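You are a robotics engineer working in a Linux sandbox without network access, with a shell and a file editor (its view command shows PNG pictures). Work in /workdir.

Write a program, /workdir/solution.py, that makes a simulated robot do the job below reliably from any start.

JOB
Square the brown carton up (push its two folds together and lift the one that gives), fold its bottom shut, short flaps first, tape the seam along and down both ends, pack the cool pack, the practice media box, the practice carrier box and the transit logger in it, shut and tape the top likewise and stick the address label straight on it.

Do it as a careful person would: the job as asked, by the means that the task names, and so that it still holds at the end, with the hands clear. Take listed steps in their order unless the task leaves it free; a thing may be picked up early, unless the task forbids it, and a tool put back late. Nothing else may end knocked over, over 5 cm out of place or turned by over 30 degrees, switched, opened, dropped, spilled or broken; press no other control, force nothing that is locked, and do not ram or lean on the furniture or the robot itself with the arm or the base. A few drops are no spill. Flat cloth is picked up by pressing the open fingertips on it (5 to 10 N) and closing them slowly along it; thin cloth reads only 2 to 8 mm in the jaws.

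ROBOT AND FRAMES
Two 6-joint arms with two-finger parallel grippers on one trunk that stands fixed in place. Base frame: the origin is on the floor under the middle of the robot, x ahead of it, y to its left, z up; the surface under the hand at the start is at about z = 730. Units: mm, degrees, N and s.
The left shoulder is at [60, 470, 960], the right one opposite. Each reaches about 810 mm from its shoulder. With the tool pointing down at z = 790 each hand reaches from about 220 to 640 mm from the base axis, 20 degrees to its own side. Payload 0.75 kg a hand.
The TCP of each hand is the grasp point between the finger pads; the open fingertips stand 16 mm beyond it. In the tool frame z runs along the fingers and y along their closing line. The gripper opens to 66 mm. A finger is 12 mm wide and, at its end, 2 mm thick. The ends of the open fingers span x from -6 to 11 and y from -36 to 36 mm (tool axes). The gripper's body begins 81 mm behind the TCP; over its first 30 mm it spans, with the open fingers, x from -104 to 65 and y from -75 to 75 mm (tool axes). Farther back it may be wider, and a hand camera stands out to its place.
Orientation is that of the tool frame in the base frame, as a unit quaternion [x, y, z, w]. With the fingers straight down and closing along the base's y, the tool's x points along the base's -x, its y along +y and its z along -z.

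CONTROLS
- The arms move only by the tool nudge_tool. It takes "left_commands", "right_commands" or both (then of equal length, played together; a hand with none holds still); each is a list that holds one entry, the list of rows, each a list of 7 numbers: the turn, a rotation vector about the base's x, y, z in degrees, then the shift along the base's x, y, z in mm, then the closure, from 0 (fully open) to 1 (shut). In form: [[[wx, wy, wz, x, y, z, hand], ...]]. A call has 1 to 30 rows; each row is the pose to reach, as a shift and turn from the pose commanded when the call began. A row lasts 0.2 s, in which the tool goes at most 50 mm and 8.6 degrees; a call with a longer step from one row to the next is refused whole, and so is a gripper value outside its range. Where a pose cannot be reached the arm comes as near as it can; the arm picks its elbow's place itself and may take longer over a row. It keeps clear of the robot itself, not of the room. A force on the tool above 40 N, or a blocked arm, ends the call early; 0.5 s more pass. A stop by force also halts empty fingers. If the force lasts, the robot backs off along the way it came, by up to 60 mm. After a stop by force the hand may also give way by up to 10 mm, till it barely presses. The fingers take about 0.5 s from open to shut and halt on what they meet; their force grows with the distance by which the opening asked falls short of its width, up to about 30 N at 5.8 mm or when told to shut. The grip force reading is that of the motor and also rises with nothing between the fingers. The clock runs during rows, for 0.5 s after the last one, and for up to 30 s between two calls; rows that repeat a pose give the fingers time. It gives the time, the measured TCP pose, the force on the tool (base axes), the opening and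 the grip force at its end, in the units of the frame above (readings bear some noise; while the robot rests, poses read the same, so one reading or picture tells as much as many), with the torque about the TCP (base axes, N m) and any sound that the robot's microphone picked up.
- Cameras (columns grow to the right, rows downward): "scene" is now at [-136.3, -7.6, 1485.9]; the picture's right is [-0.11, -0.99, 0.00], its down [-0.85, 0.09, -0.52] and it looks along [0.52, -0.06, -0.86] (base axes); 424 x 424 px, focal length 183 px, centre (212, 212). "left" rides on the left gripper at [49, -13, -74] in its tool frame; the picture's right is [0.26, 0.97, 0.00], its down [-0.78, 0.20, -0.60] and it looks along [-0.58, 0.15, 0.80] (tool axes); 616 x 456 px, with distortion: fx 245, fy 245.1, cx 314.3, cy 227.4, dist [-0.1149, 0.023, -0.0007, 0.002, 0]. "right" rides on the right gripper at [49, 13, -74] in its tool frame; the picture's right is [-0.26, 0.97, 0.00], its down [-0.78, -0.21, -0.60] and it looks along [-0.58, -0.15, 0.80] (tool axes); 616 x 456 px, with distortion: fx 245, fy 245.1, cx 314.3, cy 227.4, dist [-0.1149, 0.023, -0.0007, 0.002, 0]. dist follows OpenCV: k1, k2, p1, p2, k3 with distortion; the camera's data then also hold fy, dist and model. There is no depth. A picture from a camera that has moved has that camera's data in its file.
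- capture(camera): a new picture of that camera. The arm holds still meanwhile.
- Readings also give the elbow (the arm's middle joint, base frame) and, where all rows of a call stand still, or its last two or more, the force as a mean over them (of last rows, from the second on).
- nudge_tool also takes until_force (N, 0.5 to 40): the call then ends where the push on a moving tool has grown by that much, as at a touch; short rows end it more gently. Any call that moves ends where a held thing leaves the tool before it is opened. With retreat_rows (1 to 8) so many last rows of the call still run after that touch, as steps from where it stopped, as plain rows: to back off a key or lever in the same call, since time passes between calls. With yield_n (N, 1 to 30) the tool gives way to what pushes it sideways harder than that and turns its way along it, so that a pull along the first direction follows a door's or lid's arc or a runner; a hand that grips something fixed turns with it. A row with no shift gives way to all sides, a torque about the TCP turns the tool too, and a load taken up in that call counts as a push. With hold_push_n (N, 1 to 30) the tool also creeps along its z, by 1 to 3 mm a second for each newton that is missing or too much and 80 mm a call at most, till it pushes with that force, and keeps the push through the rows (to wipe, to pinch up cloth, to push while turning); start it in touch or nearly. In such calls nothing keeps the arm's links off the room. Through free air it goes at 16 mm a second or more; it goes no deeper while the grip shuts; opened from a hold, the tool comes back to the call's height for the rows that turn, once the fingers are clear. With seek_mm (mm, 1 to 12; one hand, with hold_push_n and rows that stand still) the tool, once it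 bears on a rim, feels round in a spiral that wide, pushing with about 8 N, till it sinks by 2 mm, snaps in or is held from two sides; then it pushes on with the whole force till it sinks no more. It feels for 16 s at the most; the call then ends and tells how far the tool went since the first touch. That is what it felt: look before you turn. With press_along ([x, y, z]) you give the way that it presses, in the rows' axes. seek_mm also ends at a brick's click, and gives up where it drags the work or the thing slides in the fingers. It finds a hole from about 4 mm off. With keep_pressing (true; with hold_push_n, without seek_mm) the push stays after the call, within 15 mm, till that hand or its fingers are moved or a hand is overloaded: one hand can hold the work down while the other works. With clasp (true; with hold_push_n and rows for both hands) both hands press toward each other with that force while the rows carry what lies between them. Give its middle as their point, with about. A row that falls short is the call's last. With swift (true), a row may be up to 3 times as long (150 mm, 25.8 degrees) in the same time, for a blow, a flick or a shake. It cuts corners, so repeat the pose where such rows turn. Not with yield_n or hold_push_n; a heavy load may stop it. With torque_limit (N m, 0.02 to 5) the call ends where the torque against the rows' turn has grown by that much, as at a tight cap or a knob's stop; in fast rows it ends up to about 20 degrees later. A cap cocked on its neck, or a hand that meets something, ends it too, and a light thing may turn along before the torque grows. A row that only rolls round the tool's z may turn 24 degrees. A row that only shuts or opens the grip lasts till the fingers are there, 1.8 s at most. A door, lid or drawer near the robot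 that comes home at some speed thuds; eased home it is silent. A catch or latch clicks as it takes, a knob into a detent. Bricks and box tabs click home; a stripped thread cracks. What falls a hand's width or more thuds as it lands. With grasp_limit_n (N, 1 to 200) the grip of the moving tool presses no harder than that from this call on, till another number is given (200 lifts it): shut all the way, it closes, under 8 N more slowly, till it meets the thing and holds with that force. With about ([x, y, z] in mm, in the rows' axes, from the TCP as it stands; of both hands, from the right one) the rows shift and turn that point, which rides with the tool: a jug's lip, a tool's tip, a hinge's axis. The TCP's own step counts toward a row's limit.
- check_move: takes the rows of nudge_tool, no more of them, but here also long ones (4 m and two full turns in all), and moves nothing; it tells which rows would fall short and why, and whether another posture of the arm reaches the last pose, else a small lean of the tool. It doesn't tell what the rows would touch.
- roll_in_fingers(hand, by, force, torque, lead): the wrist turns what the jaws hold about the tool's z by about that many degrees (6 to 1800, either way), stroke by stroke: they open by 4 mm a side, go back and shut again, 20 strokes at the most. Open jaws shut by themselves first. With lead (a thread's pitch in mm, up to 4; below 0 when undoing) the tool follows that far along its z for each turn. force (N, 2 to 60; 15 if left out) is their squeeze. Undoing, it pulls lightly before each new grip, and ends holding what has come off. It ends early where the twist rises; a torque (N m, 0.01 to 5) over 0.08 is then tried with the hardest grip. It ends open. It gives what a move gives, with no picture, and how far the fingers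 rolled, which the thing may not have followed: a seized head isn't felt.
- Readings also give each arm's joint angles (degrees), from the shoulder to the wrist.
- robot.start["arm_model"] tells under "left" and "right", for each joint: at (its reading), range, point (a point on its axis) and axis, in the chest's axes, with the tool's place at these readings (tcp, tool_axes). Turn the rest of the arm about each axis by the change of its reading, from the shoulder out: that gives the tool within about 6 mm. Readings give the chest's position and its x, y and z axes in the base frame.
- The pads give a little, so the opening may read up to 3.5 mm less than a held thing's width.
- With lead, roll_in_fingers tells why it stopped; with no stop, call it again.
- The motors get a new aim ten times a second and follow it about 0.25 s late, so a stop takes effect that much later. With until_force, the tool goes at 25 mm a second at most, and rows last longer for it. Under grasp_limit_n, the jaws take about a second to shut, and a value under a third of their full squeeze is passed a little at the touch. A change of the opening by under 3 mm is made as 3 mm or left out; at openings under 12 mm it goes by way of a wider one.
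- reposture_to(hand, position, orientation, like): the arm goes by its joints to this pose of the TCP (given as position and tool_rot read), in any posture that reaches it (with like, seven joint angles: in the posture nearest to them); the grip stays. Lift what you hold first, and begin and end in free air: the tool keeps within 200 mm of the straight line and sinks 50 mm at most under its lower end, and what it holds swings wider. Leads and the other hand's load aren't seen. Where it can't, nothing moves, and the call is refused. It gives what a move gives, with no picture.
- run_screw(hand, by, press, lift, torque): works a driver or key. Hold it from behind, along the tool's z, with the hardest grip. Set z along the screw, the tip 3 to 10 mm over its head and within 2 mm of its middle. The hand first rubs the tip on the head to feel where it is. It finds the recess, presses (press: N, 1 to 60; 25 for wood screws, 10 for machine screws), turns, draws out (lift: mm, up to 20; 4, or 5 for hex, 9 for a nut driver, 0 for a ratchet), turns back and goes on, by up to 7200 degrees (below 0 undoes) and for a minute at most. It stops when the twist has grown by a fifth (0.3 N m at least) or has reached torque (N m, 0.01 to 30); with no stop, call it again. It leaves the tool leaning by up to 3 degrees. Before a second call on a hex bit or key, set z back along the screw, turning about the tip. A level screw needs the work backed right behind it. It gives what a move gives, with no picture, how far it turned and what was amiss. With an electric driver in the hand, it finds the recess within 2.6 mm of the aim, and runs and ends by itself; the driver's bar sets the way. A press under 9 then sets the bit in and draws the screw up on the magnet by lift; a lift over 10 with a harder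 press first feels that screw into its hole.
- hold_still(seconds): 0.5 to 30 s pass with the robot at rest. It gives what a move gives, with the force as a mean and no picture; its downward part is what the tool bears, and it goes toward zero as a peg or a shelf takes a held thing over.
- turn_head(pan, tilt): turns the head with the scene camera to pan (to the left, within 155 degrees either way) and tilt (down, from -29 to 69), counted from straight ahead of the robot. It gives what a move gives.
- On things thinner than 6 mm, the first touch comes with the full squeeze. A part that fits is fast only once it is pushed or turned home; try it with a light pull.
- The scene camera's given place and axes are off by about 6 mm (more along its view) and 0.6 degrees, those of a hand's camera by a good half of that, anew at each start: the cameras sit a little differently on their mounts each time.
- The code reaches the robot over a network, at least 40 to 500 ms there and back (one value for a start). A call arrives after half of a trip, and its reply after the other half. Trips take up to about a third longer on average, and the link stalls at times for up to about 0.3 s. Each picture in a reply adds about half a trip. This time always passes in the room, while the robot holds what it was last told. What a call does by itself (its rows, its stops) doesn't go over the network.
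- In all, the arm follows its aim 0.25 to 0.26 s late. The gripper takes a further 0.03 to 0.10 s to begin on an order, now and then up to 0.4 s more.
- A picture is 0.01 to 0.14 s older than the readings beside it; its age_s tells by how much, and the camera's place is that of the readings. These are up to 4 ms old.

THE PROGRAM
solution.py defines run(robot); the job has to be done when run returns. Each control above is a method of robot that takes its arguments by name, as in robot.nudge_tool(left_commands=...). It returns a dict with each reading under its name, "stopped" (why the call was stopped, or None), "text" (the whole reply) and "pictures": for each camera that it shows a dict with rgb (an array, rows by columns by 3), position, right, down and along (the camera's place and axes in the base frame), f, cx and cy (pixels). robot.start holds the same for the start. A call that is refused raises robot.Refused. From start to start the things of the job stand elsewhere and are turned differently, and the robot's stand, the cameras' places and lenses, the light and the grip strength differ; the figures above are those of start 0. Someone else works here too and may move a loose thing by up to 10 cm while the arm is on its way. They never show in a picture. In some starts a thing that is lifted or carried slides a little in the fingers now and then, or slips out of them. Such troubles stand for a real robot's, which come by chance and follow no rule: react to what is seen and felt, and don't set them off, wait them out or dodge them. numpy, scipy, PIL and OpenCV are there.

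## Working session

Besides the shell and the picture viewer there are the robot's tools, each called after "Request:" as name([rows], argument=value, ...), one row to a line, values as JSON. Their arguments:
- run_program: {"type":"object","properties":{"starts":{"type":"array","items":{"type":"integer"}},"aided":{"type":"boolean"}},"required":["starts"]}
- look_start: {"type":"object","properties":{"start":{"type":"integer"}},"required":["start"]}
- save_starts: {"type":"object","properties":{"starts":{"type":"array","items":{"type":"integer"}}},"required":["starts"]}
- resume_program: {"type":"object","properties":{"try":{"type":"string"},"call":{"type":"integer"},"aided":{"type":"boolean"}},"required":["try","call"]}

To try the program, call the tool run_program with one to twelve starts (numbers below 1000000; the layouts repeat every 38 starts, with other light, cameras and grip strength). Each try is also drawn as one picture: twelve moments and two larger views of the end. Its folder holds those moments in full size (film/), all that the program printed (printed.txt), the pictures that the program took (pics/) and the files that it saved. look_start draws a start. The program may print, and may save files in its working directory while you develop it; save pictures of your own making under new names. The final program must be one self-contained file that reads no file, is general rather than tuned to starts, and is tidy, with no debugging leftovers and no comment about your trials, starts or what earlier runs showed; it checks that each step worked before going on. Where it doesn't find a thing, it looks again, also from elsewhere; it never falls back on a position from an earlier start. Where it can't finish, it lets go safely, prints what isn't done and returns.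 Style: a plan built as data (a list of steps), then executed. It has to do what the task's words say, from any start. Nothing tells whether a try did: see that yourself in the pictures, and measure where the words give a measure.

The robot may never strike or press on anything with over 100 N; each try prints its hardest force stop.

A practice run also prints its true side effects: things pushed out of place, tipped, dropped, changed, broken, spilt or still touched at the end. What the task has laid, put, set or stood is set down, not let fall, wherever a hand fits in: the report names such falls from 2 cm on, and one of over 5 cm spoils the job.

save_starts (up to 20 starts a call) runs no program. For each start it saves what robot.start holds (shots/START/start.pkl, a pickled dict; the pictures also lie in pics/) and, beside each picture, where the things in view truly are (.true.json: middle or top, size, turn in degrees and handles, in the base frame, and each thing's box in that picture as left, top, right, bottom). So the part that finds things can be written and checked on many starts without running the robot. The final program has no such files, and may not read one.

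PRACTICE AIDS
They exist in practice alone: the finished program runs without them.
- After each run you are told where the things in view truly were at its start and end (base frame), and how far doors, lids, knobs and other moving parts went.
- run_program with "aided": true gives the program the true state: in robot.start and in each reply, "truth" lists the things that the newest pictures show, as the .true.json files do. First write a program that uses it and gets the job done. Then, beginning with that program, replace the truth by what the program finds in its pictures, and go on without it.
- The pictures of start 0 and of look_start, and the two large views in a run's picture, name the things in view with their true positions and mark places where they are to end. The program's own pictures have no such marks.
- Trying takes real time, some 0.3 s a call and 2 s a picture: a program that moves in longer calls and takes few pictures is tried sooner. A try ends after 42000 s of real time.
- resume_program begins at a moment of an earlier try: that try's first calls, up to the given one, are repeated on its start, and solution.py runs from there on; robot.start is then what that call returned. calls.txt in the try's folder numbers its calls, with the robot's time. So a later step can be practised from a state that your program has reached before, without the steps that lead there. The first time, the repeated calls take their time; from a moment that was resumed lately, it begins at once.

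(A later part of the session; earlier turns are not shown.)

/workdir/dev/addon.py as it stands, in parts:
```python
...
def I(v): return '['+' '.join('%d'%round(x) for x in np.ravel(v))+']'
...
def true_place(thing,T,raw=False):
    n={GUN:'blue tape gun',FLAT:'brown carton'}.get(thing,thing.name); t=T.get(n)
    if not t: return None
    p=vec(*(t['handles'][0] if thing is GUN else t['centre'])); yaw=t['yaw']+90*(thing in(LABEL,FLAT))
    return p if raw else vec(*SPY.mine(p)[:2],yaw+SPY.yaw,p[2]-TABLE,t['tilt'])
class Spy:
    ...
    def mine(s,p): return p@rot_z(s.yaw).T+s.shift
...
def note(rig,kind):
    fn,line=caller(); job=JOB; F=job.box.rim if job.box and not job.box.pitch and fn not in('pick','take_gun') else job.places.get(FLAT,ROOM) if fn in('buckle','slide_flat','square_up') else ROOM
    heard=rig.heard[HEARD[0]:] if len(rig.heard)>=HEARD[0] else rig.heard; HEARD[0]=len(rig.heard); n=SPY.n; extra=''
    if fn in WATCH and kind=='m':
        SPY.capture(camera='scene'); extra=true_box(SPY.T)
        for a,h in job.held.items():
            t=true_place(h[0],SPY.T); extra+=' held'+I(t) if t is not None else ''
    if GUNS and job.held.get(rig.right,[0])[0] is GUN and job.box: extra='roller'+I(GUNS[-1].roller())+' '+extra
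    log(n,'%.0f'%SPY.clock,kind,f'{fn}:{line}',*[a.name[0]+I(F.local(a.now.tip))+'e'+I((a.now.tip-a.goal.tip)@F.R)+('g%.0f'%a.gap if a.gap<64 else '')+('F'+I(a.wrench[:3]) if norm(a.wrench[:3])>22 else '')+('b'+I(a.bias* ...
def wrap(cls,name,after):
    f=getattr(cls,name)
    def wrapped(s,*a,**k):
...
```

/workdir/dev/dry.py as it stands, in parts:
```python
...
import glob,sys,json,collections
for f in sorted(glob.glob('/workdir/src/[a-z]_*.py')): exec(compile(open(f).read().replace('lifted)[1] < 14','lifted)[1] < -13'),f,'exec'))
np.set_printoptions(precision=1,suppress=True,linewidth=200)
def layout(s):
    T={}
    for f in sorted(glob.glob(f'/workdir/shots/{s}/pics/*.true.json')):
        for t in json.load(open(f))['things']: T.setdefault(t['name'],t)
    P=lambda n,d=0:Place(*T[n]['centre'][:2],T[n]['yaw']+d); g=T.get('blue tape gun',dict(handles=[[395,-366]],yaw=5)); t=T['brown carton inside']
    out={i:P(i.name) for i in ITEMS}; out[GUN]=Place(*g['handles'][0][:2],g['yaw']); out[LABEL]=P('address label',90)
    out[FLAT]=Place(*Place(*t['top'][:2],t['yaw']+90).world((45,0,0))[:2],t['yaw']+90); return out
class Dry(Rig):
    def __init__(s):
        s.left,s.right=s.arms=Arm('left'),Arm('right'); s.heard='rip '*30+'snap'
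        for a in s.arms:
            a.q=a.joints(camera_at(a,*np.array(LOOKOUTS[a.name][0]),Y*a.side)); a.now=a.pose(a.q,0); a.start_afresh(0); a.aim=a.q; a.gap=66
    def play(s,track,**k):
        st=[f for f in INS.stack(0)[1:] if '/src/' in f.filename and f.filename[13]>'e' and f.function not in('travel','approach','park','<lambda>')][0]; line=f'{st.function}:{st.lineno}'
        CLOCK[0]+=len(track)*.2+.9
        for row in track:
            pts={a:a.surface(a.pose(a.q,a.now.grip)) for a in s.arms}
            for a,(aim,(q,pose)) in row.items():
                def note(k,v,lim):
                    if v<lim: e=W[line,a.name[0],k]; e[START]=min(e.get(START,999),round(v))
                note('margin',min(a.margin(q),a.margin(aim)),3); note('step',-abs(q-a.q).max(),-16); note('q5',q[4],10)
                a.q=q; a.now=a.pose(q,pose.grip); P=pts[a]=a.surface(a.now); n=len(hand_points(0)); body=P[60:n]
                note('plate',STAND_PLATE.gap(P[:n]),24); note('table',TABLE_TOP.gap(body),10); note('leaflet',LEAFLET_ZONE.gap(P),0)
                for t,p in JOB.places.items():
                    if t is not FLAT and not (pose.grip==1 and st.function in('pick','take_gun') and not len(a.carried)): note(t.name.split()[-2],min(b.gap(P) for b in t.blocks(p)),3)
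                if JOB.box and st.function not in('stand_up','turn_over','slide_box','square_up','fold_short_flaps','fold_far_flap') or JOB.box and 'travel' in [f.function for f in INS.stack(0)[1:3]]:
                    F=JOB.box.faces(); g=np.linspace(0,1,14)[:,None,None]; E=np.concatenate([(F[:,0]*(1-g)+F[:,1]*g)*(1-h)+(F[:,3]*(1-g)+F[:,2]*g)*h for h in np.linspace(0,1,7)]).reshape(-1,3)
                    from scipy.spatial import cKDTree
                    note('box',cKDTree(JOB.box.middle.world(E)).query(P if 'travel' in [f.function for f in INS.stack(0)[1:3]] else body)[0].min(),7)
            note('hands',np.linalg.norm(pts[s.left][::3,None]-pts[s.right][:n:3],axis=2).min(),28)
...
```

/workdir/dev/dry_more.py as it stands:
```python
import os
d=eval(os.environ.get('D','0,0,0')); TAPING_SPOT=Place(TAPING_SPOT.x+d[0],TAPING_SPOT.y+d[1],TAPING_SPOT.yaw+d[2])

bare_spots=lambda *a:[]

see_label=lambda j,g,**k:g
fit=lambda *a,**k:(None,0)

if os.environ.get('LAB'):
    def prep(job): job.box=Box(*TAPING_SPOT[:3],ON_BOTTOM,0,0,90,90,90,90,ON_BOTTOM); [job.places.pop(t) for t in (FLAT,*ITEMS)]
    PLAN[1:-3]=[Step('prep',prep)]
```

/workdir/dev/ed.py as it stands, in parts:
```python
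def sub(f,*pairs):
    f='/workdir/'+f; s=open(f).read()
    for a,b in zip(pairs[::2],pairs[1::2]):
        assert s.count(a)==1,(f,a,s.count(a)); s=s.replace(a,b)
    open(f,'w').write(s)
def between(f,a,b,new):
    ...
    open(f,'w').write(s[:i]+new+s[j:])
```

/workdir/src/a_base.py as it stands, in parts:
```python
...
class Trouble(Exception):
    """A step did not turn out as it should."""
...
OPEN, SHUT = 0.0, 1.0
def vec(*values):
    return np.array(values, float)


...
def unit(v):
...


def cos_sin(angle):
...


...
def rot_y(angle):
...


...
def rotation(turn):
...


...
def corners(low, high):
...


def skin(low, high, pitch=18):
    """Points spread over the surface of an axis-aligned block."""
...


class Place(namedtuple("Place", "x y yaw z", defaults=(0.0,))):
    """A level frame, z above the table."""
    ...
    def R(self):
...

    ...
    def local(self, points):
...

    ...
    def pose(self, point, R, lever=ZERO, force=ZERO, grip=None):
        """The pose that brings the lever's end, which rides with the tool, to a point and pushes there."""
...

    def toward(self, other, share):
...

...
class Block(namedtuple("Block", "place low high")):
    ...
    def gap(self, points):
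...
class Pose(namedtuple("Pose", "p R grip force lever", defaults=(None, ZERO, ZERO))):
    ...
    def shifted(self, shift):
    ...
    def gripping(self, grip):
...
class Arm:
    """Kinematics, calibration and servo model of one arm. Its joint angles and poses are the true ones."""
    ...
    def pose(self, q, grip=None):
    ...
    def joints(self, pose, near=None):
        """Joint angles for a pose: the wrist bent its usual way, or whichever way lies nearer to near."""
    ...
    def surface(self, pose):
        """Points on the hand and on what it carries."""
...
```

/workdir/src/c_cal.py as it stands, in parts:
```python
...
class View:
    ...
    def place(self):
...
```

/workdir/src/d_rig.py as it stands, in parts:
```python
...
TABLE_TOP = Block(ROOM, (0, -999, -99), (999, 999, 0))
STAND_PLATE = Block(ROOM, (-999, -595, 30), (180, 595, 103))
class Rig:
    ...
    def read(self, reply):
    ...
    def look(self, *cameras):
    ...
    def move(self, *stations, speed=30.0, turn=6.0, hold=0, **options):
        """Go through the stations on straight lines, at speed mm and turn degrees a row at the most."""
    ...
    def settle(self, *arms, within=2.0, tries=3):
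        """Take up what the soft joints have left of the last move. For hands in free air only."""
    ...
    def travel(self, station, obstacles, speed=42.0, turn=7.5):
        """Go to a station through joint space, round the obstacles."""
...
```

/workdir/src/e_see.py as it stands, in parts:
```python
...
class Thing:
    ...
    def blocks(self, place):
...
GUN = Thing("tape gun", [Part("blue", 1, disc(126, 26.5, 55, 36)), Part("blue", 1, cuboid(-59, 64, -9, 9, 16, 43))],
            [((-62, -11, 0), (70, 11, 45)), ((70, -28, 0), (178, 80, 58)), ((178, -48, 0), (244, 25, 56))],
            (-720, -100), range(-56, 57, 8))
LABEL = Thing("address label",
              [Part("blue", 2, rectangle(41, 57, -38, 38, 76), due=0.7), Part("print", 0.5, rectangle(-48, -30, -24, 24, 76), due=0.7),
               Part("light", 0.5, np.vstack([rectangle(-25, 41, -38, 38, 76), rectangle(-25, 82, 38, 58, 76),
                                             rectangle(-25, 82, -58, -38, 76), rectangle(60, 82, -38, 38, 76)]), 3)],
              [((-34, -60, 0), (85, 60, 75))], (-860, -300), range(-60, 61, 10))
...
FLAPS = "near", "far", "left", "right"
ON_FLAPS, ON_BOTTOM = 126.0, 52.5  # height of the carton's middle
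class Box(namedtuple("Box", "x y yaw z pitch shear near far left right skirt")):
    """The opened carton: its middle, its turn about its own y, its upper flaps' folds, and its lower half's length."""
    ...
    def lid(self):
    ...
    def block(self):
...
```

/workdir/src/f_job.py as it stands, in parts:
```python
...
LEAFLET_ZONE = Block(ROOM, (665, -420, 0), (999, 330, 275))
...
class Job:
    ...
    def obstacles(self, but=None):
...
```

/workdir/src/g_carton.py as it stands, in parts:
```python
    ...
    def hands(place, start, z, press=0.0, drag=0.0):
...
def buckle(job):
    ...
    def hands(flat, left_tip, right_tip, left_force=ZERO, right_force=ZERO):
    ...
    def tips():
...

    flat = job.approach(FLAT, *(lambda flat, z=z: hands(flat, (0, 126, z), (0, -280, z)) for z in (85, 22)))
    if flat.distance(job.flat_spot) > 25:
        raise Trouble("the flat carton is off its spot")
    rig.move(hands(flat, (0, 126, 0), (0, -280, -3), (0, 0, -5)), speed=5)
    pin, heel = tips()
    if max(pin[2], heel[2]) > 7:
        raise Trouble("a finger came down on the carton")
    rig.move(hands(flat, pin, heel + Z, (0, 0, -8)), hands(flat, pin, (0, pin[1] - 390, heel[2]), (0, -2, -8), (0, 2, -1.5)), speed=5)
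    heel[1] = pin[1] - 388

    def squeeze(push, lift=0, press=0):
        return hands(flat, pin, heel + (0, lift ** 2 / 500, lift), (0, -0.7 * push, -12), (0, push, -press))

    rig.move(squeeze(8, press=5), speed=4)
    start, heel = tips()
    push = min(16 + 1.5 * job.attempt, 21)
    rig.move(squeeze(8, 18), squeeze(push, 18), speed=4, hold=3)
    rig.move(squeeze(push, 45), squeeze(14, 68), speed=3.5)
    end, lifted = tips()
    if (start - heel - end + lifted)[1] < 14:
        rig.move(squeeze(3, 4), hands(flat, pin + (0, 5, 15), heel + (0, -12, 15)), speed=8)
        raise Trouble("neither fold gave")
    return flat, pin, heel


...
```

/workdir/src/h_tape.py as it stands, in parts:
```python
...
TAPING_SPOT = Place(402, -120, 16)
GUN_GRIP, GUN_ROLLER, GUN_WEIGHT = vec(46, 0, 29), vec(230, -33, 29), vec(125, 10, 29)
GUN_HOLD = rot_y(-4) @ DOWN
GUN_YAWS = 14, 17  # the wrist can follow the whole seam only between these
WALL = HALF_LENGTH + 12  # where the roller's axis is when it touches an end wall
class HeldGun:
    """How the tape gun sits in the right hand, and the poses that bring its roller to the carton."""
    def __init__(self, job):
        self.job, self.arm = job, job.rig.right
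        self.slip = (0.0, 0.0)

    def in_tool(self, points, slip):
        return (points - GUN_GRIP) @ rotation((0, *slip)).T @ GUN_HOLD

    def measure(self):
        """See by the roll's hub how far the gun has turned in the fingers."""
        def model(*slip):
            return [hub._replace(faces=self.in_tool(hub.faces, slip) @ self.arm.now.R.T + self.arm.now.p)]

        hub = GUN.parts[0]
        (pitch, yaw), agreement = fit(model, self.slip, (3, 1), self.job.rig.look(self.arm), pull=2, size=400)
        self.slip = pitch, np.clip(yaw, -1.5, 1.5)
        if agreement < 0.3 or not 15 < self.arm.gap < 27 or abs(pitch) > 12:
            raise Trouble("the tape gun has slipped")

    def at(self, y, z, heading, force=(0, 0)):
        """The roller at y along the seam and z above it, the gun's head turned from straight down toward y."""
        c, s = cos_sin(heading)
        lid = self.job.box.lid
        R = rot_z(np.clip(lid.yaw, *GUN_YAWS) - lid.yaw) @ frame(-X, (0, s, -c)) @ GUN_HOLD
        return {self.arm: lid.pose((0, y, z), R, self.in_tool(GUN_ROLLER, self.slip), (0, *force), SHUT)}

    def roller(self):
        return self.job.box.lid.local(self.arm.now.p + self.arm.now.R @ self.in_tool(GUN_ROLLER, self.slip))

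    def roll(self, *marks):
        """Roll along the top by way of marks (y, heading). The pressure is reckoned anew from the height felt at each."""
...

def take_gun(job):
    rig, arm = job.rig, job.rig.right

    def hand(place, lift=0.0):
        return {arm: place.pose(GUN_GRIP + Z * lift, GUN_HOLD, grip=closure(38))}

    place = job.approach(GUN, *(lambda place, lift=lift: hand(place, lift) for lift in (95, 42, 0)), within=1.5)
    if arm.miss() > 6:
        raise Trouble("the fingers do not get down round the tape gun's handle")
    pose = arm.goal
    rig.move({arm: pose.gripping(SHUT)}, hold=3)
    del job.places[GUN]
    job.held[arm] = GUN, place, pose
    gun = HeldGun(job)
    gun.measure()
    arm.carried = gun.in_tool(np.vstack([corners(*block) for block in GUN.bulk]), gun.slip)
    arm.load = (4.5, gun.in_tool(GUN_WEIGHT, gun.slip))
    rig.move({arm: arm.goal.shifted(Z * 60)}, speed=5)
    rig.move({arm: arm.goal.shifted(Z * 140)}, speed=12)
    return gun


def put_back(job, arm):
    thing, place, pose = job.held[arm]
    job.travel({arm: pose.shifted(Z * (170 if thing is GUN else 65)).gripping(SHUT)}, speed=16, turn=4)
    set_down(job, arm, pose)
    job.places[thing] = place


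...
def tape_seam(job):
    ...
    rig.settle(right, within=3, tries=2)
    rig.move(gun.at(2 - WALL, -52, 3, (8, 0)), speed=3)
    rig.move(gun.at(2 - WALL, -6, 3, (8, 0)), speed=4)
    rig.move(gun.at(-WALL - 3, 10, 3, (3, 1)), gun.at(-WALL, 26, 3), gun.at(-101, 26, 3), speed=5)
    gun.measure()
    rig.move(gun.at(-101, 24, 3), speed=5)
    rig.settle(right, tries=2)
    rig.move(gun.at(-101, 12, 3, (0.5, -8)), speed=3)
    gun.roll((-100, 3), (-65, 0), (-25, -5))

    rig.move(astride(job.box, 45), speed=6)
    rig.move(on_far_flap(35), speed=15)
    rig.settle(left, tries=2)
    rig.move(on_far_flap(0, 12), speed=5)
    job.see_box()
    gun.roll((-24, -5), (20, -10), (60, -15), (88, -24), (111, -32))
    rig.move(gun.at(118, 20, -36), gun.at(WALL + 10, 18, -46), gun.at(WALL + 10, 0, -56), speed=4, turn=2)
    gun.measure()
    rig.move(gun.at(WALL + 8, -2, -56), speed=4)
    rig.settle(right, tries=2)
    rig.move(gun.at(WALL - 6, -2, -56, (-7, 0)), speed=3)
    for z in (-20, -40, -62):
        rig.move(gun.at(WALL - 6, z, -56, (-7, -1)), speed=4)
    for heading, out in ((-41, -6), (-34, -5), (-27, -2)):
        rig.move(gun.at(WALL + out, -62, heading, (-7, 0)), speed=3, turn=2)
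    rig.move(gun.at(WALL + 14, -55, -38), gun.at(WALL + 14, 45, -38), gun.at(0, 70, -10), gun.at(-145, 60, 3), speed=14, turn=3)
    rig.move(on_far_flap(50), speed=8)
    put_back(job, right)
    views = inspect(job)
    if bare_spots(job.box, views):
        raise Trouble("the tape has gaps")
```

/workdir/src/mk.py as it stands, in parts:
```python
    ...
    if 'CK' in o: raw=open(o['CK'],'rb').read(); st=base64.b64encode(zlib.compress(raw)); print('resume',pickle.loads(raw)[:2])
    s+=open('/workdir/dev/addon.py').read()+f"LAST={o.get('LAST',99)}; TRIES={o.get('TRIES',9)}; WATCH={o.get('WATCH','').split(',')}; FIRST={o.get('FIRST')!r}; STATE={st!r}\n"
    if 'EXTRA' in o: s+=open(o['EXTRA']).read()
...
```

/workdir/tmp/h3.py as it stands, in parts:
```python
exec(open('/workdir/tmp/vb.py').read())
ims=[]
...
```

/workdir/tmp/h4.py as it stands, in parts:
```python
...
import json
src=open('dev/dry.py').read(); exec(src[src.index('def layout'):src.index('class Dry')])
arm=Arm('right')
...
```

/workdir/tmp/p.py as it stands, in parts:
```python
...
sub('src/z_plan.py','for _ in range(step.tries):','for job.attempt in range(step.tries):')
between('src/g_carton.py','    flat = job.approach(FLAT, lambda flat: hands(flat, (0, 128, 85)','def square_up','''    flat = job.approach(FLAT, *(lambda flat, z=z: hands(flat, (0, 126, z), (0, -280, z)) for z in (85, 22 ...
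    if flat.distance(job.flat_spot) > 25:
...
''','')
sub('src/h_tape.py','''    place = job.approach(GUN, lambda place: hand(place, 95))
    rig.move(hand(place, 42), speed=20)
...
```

```bash
cd /workdir && cat dev/ed.py && cat > tmp/p1.py <<'E'
exec(open('/workdir/dev/ed.py').read())
between('src/g_carton.py','    rig.move(hands(flat, pin, heel + Z, (0, 0, -8))','        rig.move(squeeze(3, 4)','''    rig.move(hands(flat, pin, heel + Z * 4, (0, 0, -8)))
    heel[1] = pin[1] - 388

    def squeeze(push, lift=0, press=0):
        return hands(flat, pin, heel + (0, lift ** 2 / 500, lift), (0, -0.7 * push, -10), (0, push, -press))

    rig.move(squeeze(3, 4), squeeze(4, press=5), squeeze(8, press=4), speed=3.5)
    heel = tips()[1]
    push = min(16 + 1.5 * job.attempt, 21)
    rig.move(squeeze(8, 18), speed=3)
    span = np.subtract(*tips())[1]
    rig.move(squeeze(push, 18), speed=4, hold=3)
    rig.move(squeeze(push, 45), squeeze(14, 68), speed=3.5)
    if span - np.subtract(*tips())[1] < 12.5:
''')
sub('src/h_tape.py','''        self.slip = (0.0, 0.0)
''','''        self.slip = (0.0, 0.0)
        self.overhang = 0.0
''','(points - GUN_GRIP) @ rotation','(points - GUN_GRIP + X * overhang) @ rotation','def in_tool(self, points, slip):','def in_tool(self, points, slip, overhang=0.0):',
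'''        (pitch, yaw), agreement = fit(model, self.slip, (3, 1), self.job.rig.look(self.arm), pull=2, size=400)
''','''        (pitch, yaw), agreement = max((fit(model, (pitch, 0), (3, 1), views, pull=2, size=400) for pitch in (1, 10)),
                                      key=lambda result: result[1])
''','hub = GUN.parts[0]','hub, views = GUN.parts[0], self.job.rig.look(self.arm)',
'R, self.in_tool(GUN_ROLLER, self.slip), (0','R, self.in_tool(GUN_ROLLER, self.slip, self.overhang), (0',
'@ self.in_tool(GUN_ROLLER, self.slip))','@ self.in_tool(GUN_ROLLER, self.slip, self.overhang))',
'''def take_gun(job):
''','''def gun_way(arm, place):
    """Stations by which the gun leaves the table. It is tipped onto its head, for held level it would swivel in the fingers."""
    def tipped(angle):
        c, s = cos_sin(angle)
        return place.pose(GUN_GRIP * (1, 1, c) + (-1.15 * angle, 0, 210 * s), rot_y(angle) @ GUN_HOLD, grip=SHUT)

    poses = [*map(tipped, range(4, 61, 8)), tipped(60).shifted(Z * 30)]
    return [{arm: pose} for pose in (*poses, arm.pose((*arm.joints(poses[-1])[:3], -65, 100, -25), SHUT))]


def take_gun(job):
''','''    rig.move({arm: arm.goal.shifted(Z * 60)}, speed=5)
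    rig.move({arm: arm.goal.shifted(Z * 140)}, speed=12)
''','''    *tipping, aloft = gun_way(arm, place)
    rig.move(*tipping, speed=11, turn=3)
    job.travel(aloft, speed=14, turn=4)
''','''    job.travel({arm: pose.shifted(Z * (170 if thing is GUN else 65)).gripping(SHUT)}, speed=16, turn=4)
''','''    way = gun_way(arm, place)[::-1] if thing is GUN else [{arm: pose.shifted(Z * 65).gripping(SHUT)}]
    for station in way[:2]:
        job.travel(station, speed=16, turn=4)
    job.rig.move(*way[2:], speed=11, turn=3)
''','''    gun.roll((-100, 3), (-65, 0), (-25, -5))
''','''    gun.roll((-100, 3), (-65, 0))
    gun.overhang = np.clip(gun.roller()[2] - 12, -10, 15)
    gun.roll((-25, -5))
''')
between('src/h_tape.py','    gun.roll((-24, -5)','    for heading, out in','''    gun.roll((-24, -5), (20, -10), (60, -15), (88, -24), (108, -32))
    rig.move(gun.at(119, 11, -38, (1.5, -7)), speed=3, turn=2)
    rig.move(gun.at(WALL + 3, 8, -46, (1, -3)), speed=3, turn=2)
    rig.move(gun.at(WALL + 7, 1, -56), speed=3, turn=2)
    rig.settle(right, within=3, tries=2)
    rig.move(gun.at(WALL - 2, 2, -56, (-2, 0)), speed=3)
    rig.move(gun.at(WALL - 6, 7, -56, (-7, 0)), speed=3)
    for z in (-15, -38, -60):
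        rig.move(gun.at(WALL - 6, z, -56, (-7, -1)), speed=4)
''')
sub('src/h_tape.py','''        raise Trouble("the tape has gaps")
''','''        raise Trouble("the tape has gaps")
    job.box = job.box._replace(**dict.fromkeys(FLAPS, 90))
''')
sub('dev/addon.py',"""            t=true_place(h[0],SPY.T); extra+=' held'+I(t) if t is not None else ''
""","""            t=true_place(h[0],SPY.T); extra+=' held'+I(t) if t is not None else ''
            if h[0] is GUN and t is not None:
                t=SPY.T['blue tape gun']; o,c=(SPY.mine(vec(*p)) for p in (t['handles'][0],t['centre'])); G=a.now.R@GUN_HOLD.T; w=np.degrees(np.cross(unit((93,17.5,0)),unit((c-o)@G)))
                extra='R'+I(job.box.lid.local(c+G@rotation(w)@vec(137,-50.5,0)))+'w'+I(w[1:])+' '+extra
""")
sub('dev/dry.py',"note('q5',q[4],10)","note('q5',q[4],10); len(a.carried)>20 and st.function in('take_gun','put_back','tape_seam') and a.surface(a.now)[:,2].min()>760 and note('level',100*a.now.R[2,2],-64)")
E
python3 tmp/p1.py; cat >> dev/dry_more.py <<'E'
def _m(s): s.slip=(float(os.environ.get('SLIP',0)),0)
HeldGun.measure=_m
E
sed -i "s/replace('lifted)\[1\] < 14','lifted)\[1\] < -13')/replace('[1] < 12.5','[1] < -13')/" dev/dry.py; python3 dev/dry.py "range(20)" 1:7 2>&1 | grep -v "^pick\|^move_aside\|^set_down" | cut -c1-150
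```

```text
def sub(f,*pairs):
    f='/workdir/'+f; s=open(f).read()
    for a,b in zip(pairs[::2],pairs[1::2]):
        assert s.count(a)==1,(f,a,s.count(a)); s=s.replace(a,b)
    open(f,'w').write(s)
def between(f,a,b,new):
    f='/workdir/'+f; s=open(f).read(); assert s.count(a)==1,(a,s.count(a)); i=s.index(a); j=s.index(b,i+1) if b else len(s)
    open(f,'w').write(s[:i]+new+s[j:])
0 368; 1 384; 2 392; 3 362; 4 407; 5 391; 6 405; 7 406; 8 393; 9 383; 10 385; 11 414; 12 390; 13 386; 14 390; 15 408; 16 364; 17 412; 18 349; 19 381; 
take_gun:83 r margin 0:2 12:2 17:2 n3
take_gun:84 r margin 0:3 12:3 n2
take_gun:84 r level 18:-81 2:-76 4:-75 5:-74 n15
put_back:92 r level 18:-81 2:-76 4:-75 5:-74 n16
put_back:92 r margin 0:2 12:2 17:2 n3
buckle:59 r tape 18:2 13:3 n2
buckle:63 r tape 18:2 13:3 n2
stand_up:143 r tape 13:3 18:3 n2
take_gun:71 r box 18:6 n1
```

```bash
cd /workdir && cat > tmp/h4.py <<'E'
exec(open('/workdir/tmp/vb.py').read())
import json
src=open('dev/dry.py').read(); exec(src[src.index('def layout'):src.index('class Dry')])
arm=Arm('right')
class J: pass
job=J(); job.rig=J(); job.rig.right=arm
job.box=Box(*TAPING_SPOT[:3],ON_FLAPS,0,0,90,90,90,90,ON_FLAPS); gun=HeldGun(job); q2=arm.joints(gun.at(-145,55,3)[arm])
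arm.carried = gun.in_tool(np.vstack([corners(*block) for block in GUN.bulk]), gun.slip)
for s in (0,2,9,16,18):
    L=layout(s); *_,a,b=gun_way(arm,L[GUN]); q0,q1=arm.joints(a[arm]),arm.joints(b[arm])
    P=[arm.pose(q) for q in [*np.linspace(q0,q1,5),*np.linspace(q1,q2,5)[1:]]]
    print(s,I(q0),'lev',I([-100*x.R[2,2] for x in P]),'tab',I([TABLE_TOP.gap(arm.surface(x)) for x in P]),'feed',I([LABEL.blocks(L[LABEL])[0].gap(arm.surface(x)) for x in P][:6]),'leaf',I([LEAFLET_ZONE.gap(arm.surface(x)) for x in P][4:]))
E
sed -i 's/(-1.15 \* angle, 0, 210/(-1.3 * angle, 0, 210/; s/-65, 100, -25)/-65, 116, -25)/; s/tipped(60).shifted(Z \* 30)/tipped(60).shifted(Z * 25)/' src/h_tape.py; python3 tmp/h4.py;  python3 dev/dry.py "[0,2,4,18]" 1:7 2>&1 | grep "gun\|put_back\|tape_seam\|roll" | cut -c1-150; for s in -4 6 12; do echo slip $s; SLIP=$s python3 dev/dry.py "[3]" 1:17 2>&1 | grep "gun\|put_back\|tape_seam\|roll" | cut -c1-150; done
```

```text
0 [14 32 82 9 122 10] lev [56 58 51 37 17 9 -4 -8 7] tab [35 33 46 73 116 191 242 249 216] feed [28 35 27 30 71 162] leaf [88 52 15 62 163]
2 [1 22 99 7 115 8] lev [56 55 46 31 10 8 -2 -6 7] tab [35 36 50 79 123 177 222 235 216] feed [49 -14 -8 4 49 108] leaf [136 159 51 71 163]
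9 [13 29 86 -11 119 -12] lev [56 52 43 31 15 9 -4 -7 7] tab [35 40 55 81 117 187 237 245 216] feed [52 34 2 6 43 131] leaf [104 65 9 66 163]
16 [3 14 111 -6 110 -6] lev [56 49 38 23 6 8 0 -4 7] tab [35 42 60 89 129 168 209 226 216] feed [11 -23 -15 14 54 122] leaf [177 190 71 86 163]
18 [17 26 92 21 114 22] lev [56 60 54 37 13 8 -3 -7 7] tab [35 30 42 71 120 183 230 241 216] feed [40 -22 -18 -4 48 130] leaf [126 51 3 75 163]
put_back:92 r level 18:-76 0:-72 2:-72 4:-72 n4
take_gun:84 r level 18:-76 2:-72 4:-72 n3
take_gun:71 r box 18:6 n1
take_gun:84 r box 18:4 n1
put_back:92 r box 18:3 n1
slip -4
take_gun:84 r level 3:-72 n1
put_back:92 r level 3:-71 n1
slip 6
take_gun:83 r address 3:3 n1
take_gun:84 r level 3:-72 n1
put_back:92 r level 3:-71 n1
put_back:93 r address 3:3 n1
tape_seam:161 r plate 3:18 n1
tape_seam:163 r plate 3:19 n1
slip 12
take_gun:83 r address 3:0 n1
take_gun:84 r level 3:-72 n1
take_gun:84 r address 3:2 n1
put_back:92 r address 3:2 n1
put_back:92 r level 3:-71 n1
put_back:93 r address 3:0 n1
tape_seam:161 r plate 3:3 n1
tape_seam:163 r plate 3:3 n1
tape_seam:164 r plate 3:21 n1
```

```bash
cd /workdir && cat > tmp/h4.py <<'E'
exec(open('/workdir/tmp/vb.py').read())
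import json
from scipy.optimize import minimize
src=open('dev/dry.py').read(); exec(src[src.index('def layout'):src.index('class Dry')])
arm=Arm('right')
class J: pass
job=J(); job.rig=J(); job.rig.right=arm
job.box=Box(*TAPING_SPOT[:3],ON_FLAPS,0,0,90,90,90,90,ON_FLAPS); gun=HeldGun(job); q2=arm.joints(gun.at(-145,55,3)[arm])
arm.carried = gun.in_tool(np.vstack([skin(*block,30) for block in GUN.bulk]), gun.slip)
def way(place,end):
    out=[]
    for a in range(4,61,8):
        c,s=cos_sin(a); out.append(place.toward(end,a/60).pose(GUN_GRIP*(1,1,c)+Z*210*s,rot_y(a)@GUN_HOLD,grip=SHUT))
    return out+[out[-1].shifted(Z*25)]
S=[]
for s in range(20):
    L=layout(s); B=[LABEL.blocks(L[LABEL])[0],job.box.block()]; g=L[GUN]
    def room(w): return np.array([min(b.gap(arm.surface(p)) for b in B) for p in w[3:]]).min()
    r,dy=max((room(way(g,Place(min(g.x-30,305),g.y+dy,0))),dy) for dy in range(-30,76,15)); w=way(g,Place(min(g.x-30,305),g.y+dy,0))
    q0=arm.joints(w[-1]); S.append((q0,B+[LEAFLET_ZONE,TABLE_TOP])); print(s,I(g[:3]),dy,round(r),I(q0),end=' | ')
def ev(q1,show=0):
    W=[]
    for q0,B in S:
        P=[arm.pose(q) for q in [*np.linspace(q0,q1,7)[1:],*np.linspace(q1,q2,6)[1:-1]]]; pts=[arm.surface(p) for p in P]; pts=np.vstack(pts)[::2]
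        W.append([*(b.gap(pts) for b in B),STAND_PLATE.gap(pts)-25,max(-100*p.R[2,2] for p in P)])
    W=np.array(W)
    if show: print(I(q1),I(W.min(0)),I(W[:,-1]),I(W[:,:-1].min(1)))
    return np.mean(np.clip(35-W[:,:-1].min(1),0,99)**2)+np.mean(np.clip(W[:,-1]-57,0,99)**2)*8+max(q1[4]-118,0)*50
print()
r=minimize(ev,vec(22,5,105,-80,115,-30),method='Nelder-Mead',options=dict(maxfev=300)); ev(r.x,1); ev((r.x/5).round()*5,1)
E
time python3 tmp/h4.py
```

```text
0 [395 -366 5] 15 21 [15 30 86 14 119 15] | 1 [344 -377 20] 0 35 [12 29 87 11 119 12] | 2 [351 -446 -7] 30 76 [7 28 89 6 119 7] | 3 [355 -424 10] 45 40 [11 29 87 11 119 12] | 4 [361 -451 0] 45 62 [8 28 89 8 119 8] | 5 [348 -356 3] 0 25 [14 29 86 13 119 15] | 6 [349 -396 8] 15 51 [11 29 88 10 119 11] | 7 [368 -396 2] 15 49 [11 29 88 10 119 11] | 8 [343 -355 1] -30 42 [11 28 88 10 119 11] | 9 [395 -420 24] 30 59 [10 28 88 9 119 10] | 10 [357 -390 2] -15 60 [8 28 89 8 119 8] | 11 [355 -374 10] 15 18 [14 29 86 13 119 14] | 12 [395 -366 5] -30 57 [9 28 88 9 119 9] | 13 [305 -374 10] 15 18 [15 24 95 13 116 14] | 14 [348 -450 10] 45 74 [8 28 89 8 119 8] | 15 [355 -424 10] 45 40 [11 29 87 11 119 12] | 16 [305 -474 10] 75 60 [9 23 97 9 115 9] | 17 [399 -449 5] 45 73 [8 28 89 8 119 8] | 18 [358 -327 -6] -30 14 [14 29 86 13 119 14] | 19 [337 -410 14] 15 64 [9 28 88 9 119 10] | 
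[37 6 104 -74 118 -19] [-14 50 76 51 111 58] [60 59 58 59 58 60 59 59 59 59 58 60 58 60 58 59 58 58 60 58] [30 9 54 19 45 25 53 19 53 46 47 -14 43 1 51 19 48 53 -11 38]
[35 5 105 -75 120 -20] [-15 52 77 51 111 57] [59 58 57 58 57 59 58 58 58 58 57 59 58 59 57 58 58 58 59 58] [28 6 54 16 38 22 51 20 52 39 44 -15 35 1 46 16 41 46 -15 35]
real	0m11.686s
user	0m11.792s
sys	0m0.080s
```

```bash
cd /workdir && sed -i 's/out\[-1\].shifted(Z\*25)/out[-1].shifted(vec(-75,0,85))/; s/; print(s,I(g\[:3\]),dy,round(r),I(q0),end=.*/; print(dy,round(r),I(q0[4]),end=" | ")/' tmp/h4.py && python3 tmp/h4.py
```

```text
15 21 [121] | 0 35 [121] | 30 76 [122] | 45 40 [121] | 45 62 [121] | 0 25 [121] | 15 51 [121] | 15 49 [121] | -30 42 [121] | 30 59 [121] | -15 60 [121] | 15 18 [121] | -30 57 [121] | 15 18 [119] | 45 74 [121] | 45 40 [121] | 75 60 [119] | 45 73 [121] | -30 14 [121] | 15 64 [121] | 
[44 -3 124 -165 118 -18] [36 91 118 111 81 51] [56 54 51 54 52 56 54 54 53 53 52 55 52 56 52 54 52 52 55 52] [37 39 55 39 60 37 40 39 42 55 41 38 43 36 69 39 44 54 38 41]
[45 -5 125 -165 120 -20] [37 94 125 112 80 50] [56 54 50 53 51 55 53 53 53 52 51 55 52 55 51 53 52 51 55 52] [39 41 57 41 62 39 41 41 42 58 43 39 44 37 71 41 45 55 39 43]
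```

```bash
cd /workdir && sed -i 's/^r=minimize.*/[ev(vec(*q),1) for q in ((32,0,118,-115,105,-25),(38,-2,122,-140,100,-25),(40,0,122,-150,95,-25))]/' tmp/h4.py && python3 tmp/h4.py | tail -3
```

```text
[32 0 118 -115 105 -25] [21 77 82 96 82 58] [61 60 58 60 58 61 60 60 59 59 58 61 59 61 58 60 59 58 61 59] [23 33 43 35 51 24 36 35 35 43 36 22 36 21 68 35 37 44 23 36]
[38 -2 122 -140 100 -25] [25 79 96 100 82 57] [61 60 57 59 58 61 59 59 59 59 58 61 58 61 58 59 58 58 61 58] [26 28 45 30 48 26 39 32 33 44 39 26 43 25 64 30 42 45 26 42]
[40 0 122 -150 95 -25] [24 73 82 99 83 57] [62 60 57 60 58 61 59 59 59 59 58 61 58 61 58 60 58 58 61 58] [25 27 45 28 46 25 37 29 36 43 36 26 42 24 60 28 42 45 25 38]
```

```bash
cd /workdir && cat > tmp/p1.py <<'E'
exec(open('/workdir/dev/ed.py').read())
between('src/h_tape.py','def gun_way(','def take_gun(','''def gun_way(job, place):
    """Stations by which the gun leaves the table. It is tipped onto its head, for held level it would swivel in the fingers."""
    arm, blocks = job.rig.right, job.obstacles()

    def tipped(angle, aside):
        c, s = cos_sin(angle)
        foot = place.toward(Place(min(place.x - 30, 305), place.y + aside, 0), angle / 60)
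        return foot.pose(GUN_GRIP * (1, 1, c) + Z * 210 * s, rot_y(angle) @ GUN_HOLD, grip=SHUT)

    def room(way):
        return min(block.gap(arm.surface(pose)) for pose in way[3:] for block in blocks)

    way = max(([tipped(angle, aside) for angle in range(4, 61, 8)] for aside in range(-30, 76, 15)), key=room)
    return [{arm: pose} for pose in (*way, way[-1].shifted((-80, 0, 82)), arm.pose(GUN_ALOFT, SHUT))]


''')
sub('src/h_tape.py','= gun_way(arm, place)\n','= gun_way(job, place)\n','gun_way(arm, place)[::-1]','gun_way(job, place)[::-1]','GUN_YAWS = 14','GUN_ALOFT = vec(32, 0, 118, -115, 108, -25)\nGUN_YAWS = 14',
'[corners(*block) for block in GUN.bulk]','[skin(*block, pitch=45) for block in GUN.bulk]')
E
python3 tmp/p1.py; python3 dev/dry.py "[0,2,9,11,13,16,18]" 1:17 2>&1 | grep "gun\|put_back\|tape_seam\|roll\|rror" | cut -c1-150; python3 src/mk.py dev TRIES=2 WATCH=tape_seam,roll
```

```text
put_back:99 r level 0:-74 11:-74 13:-74 18:-74 n4
take_gun:91 r level 11:-74 13:-74 18:-64 n3
take_gun:78 r box 18:6 n1
```

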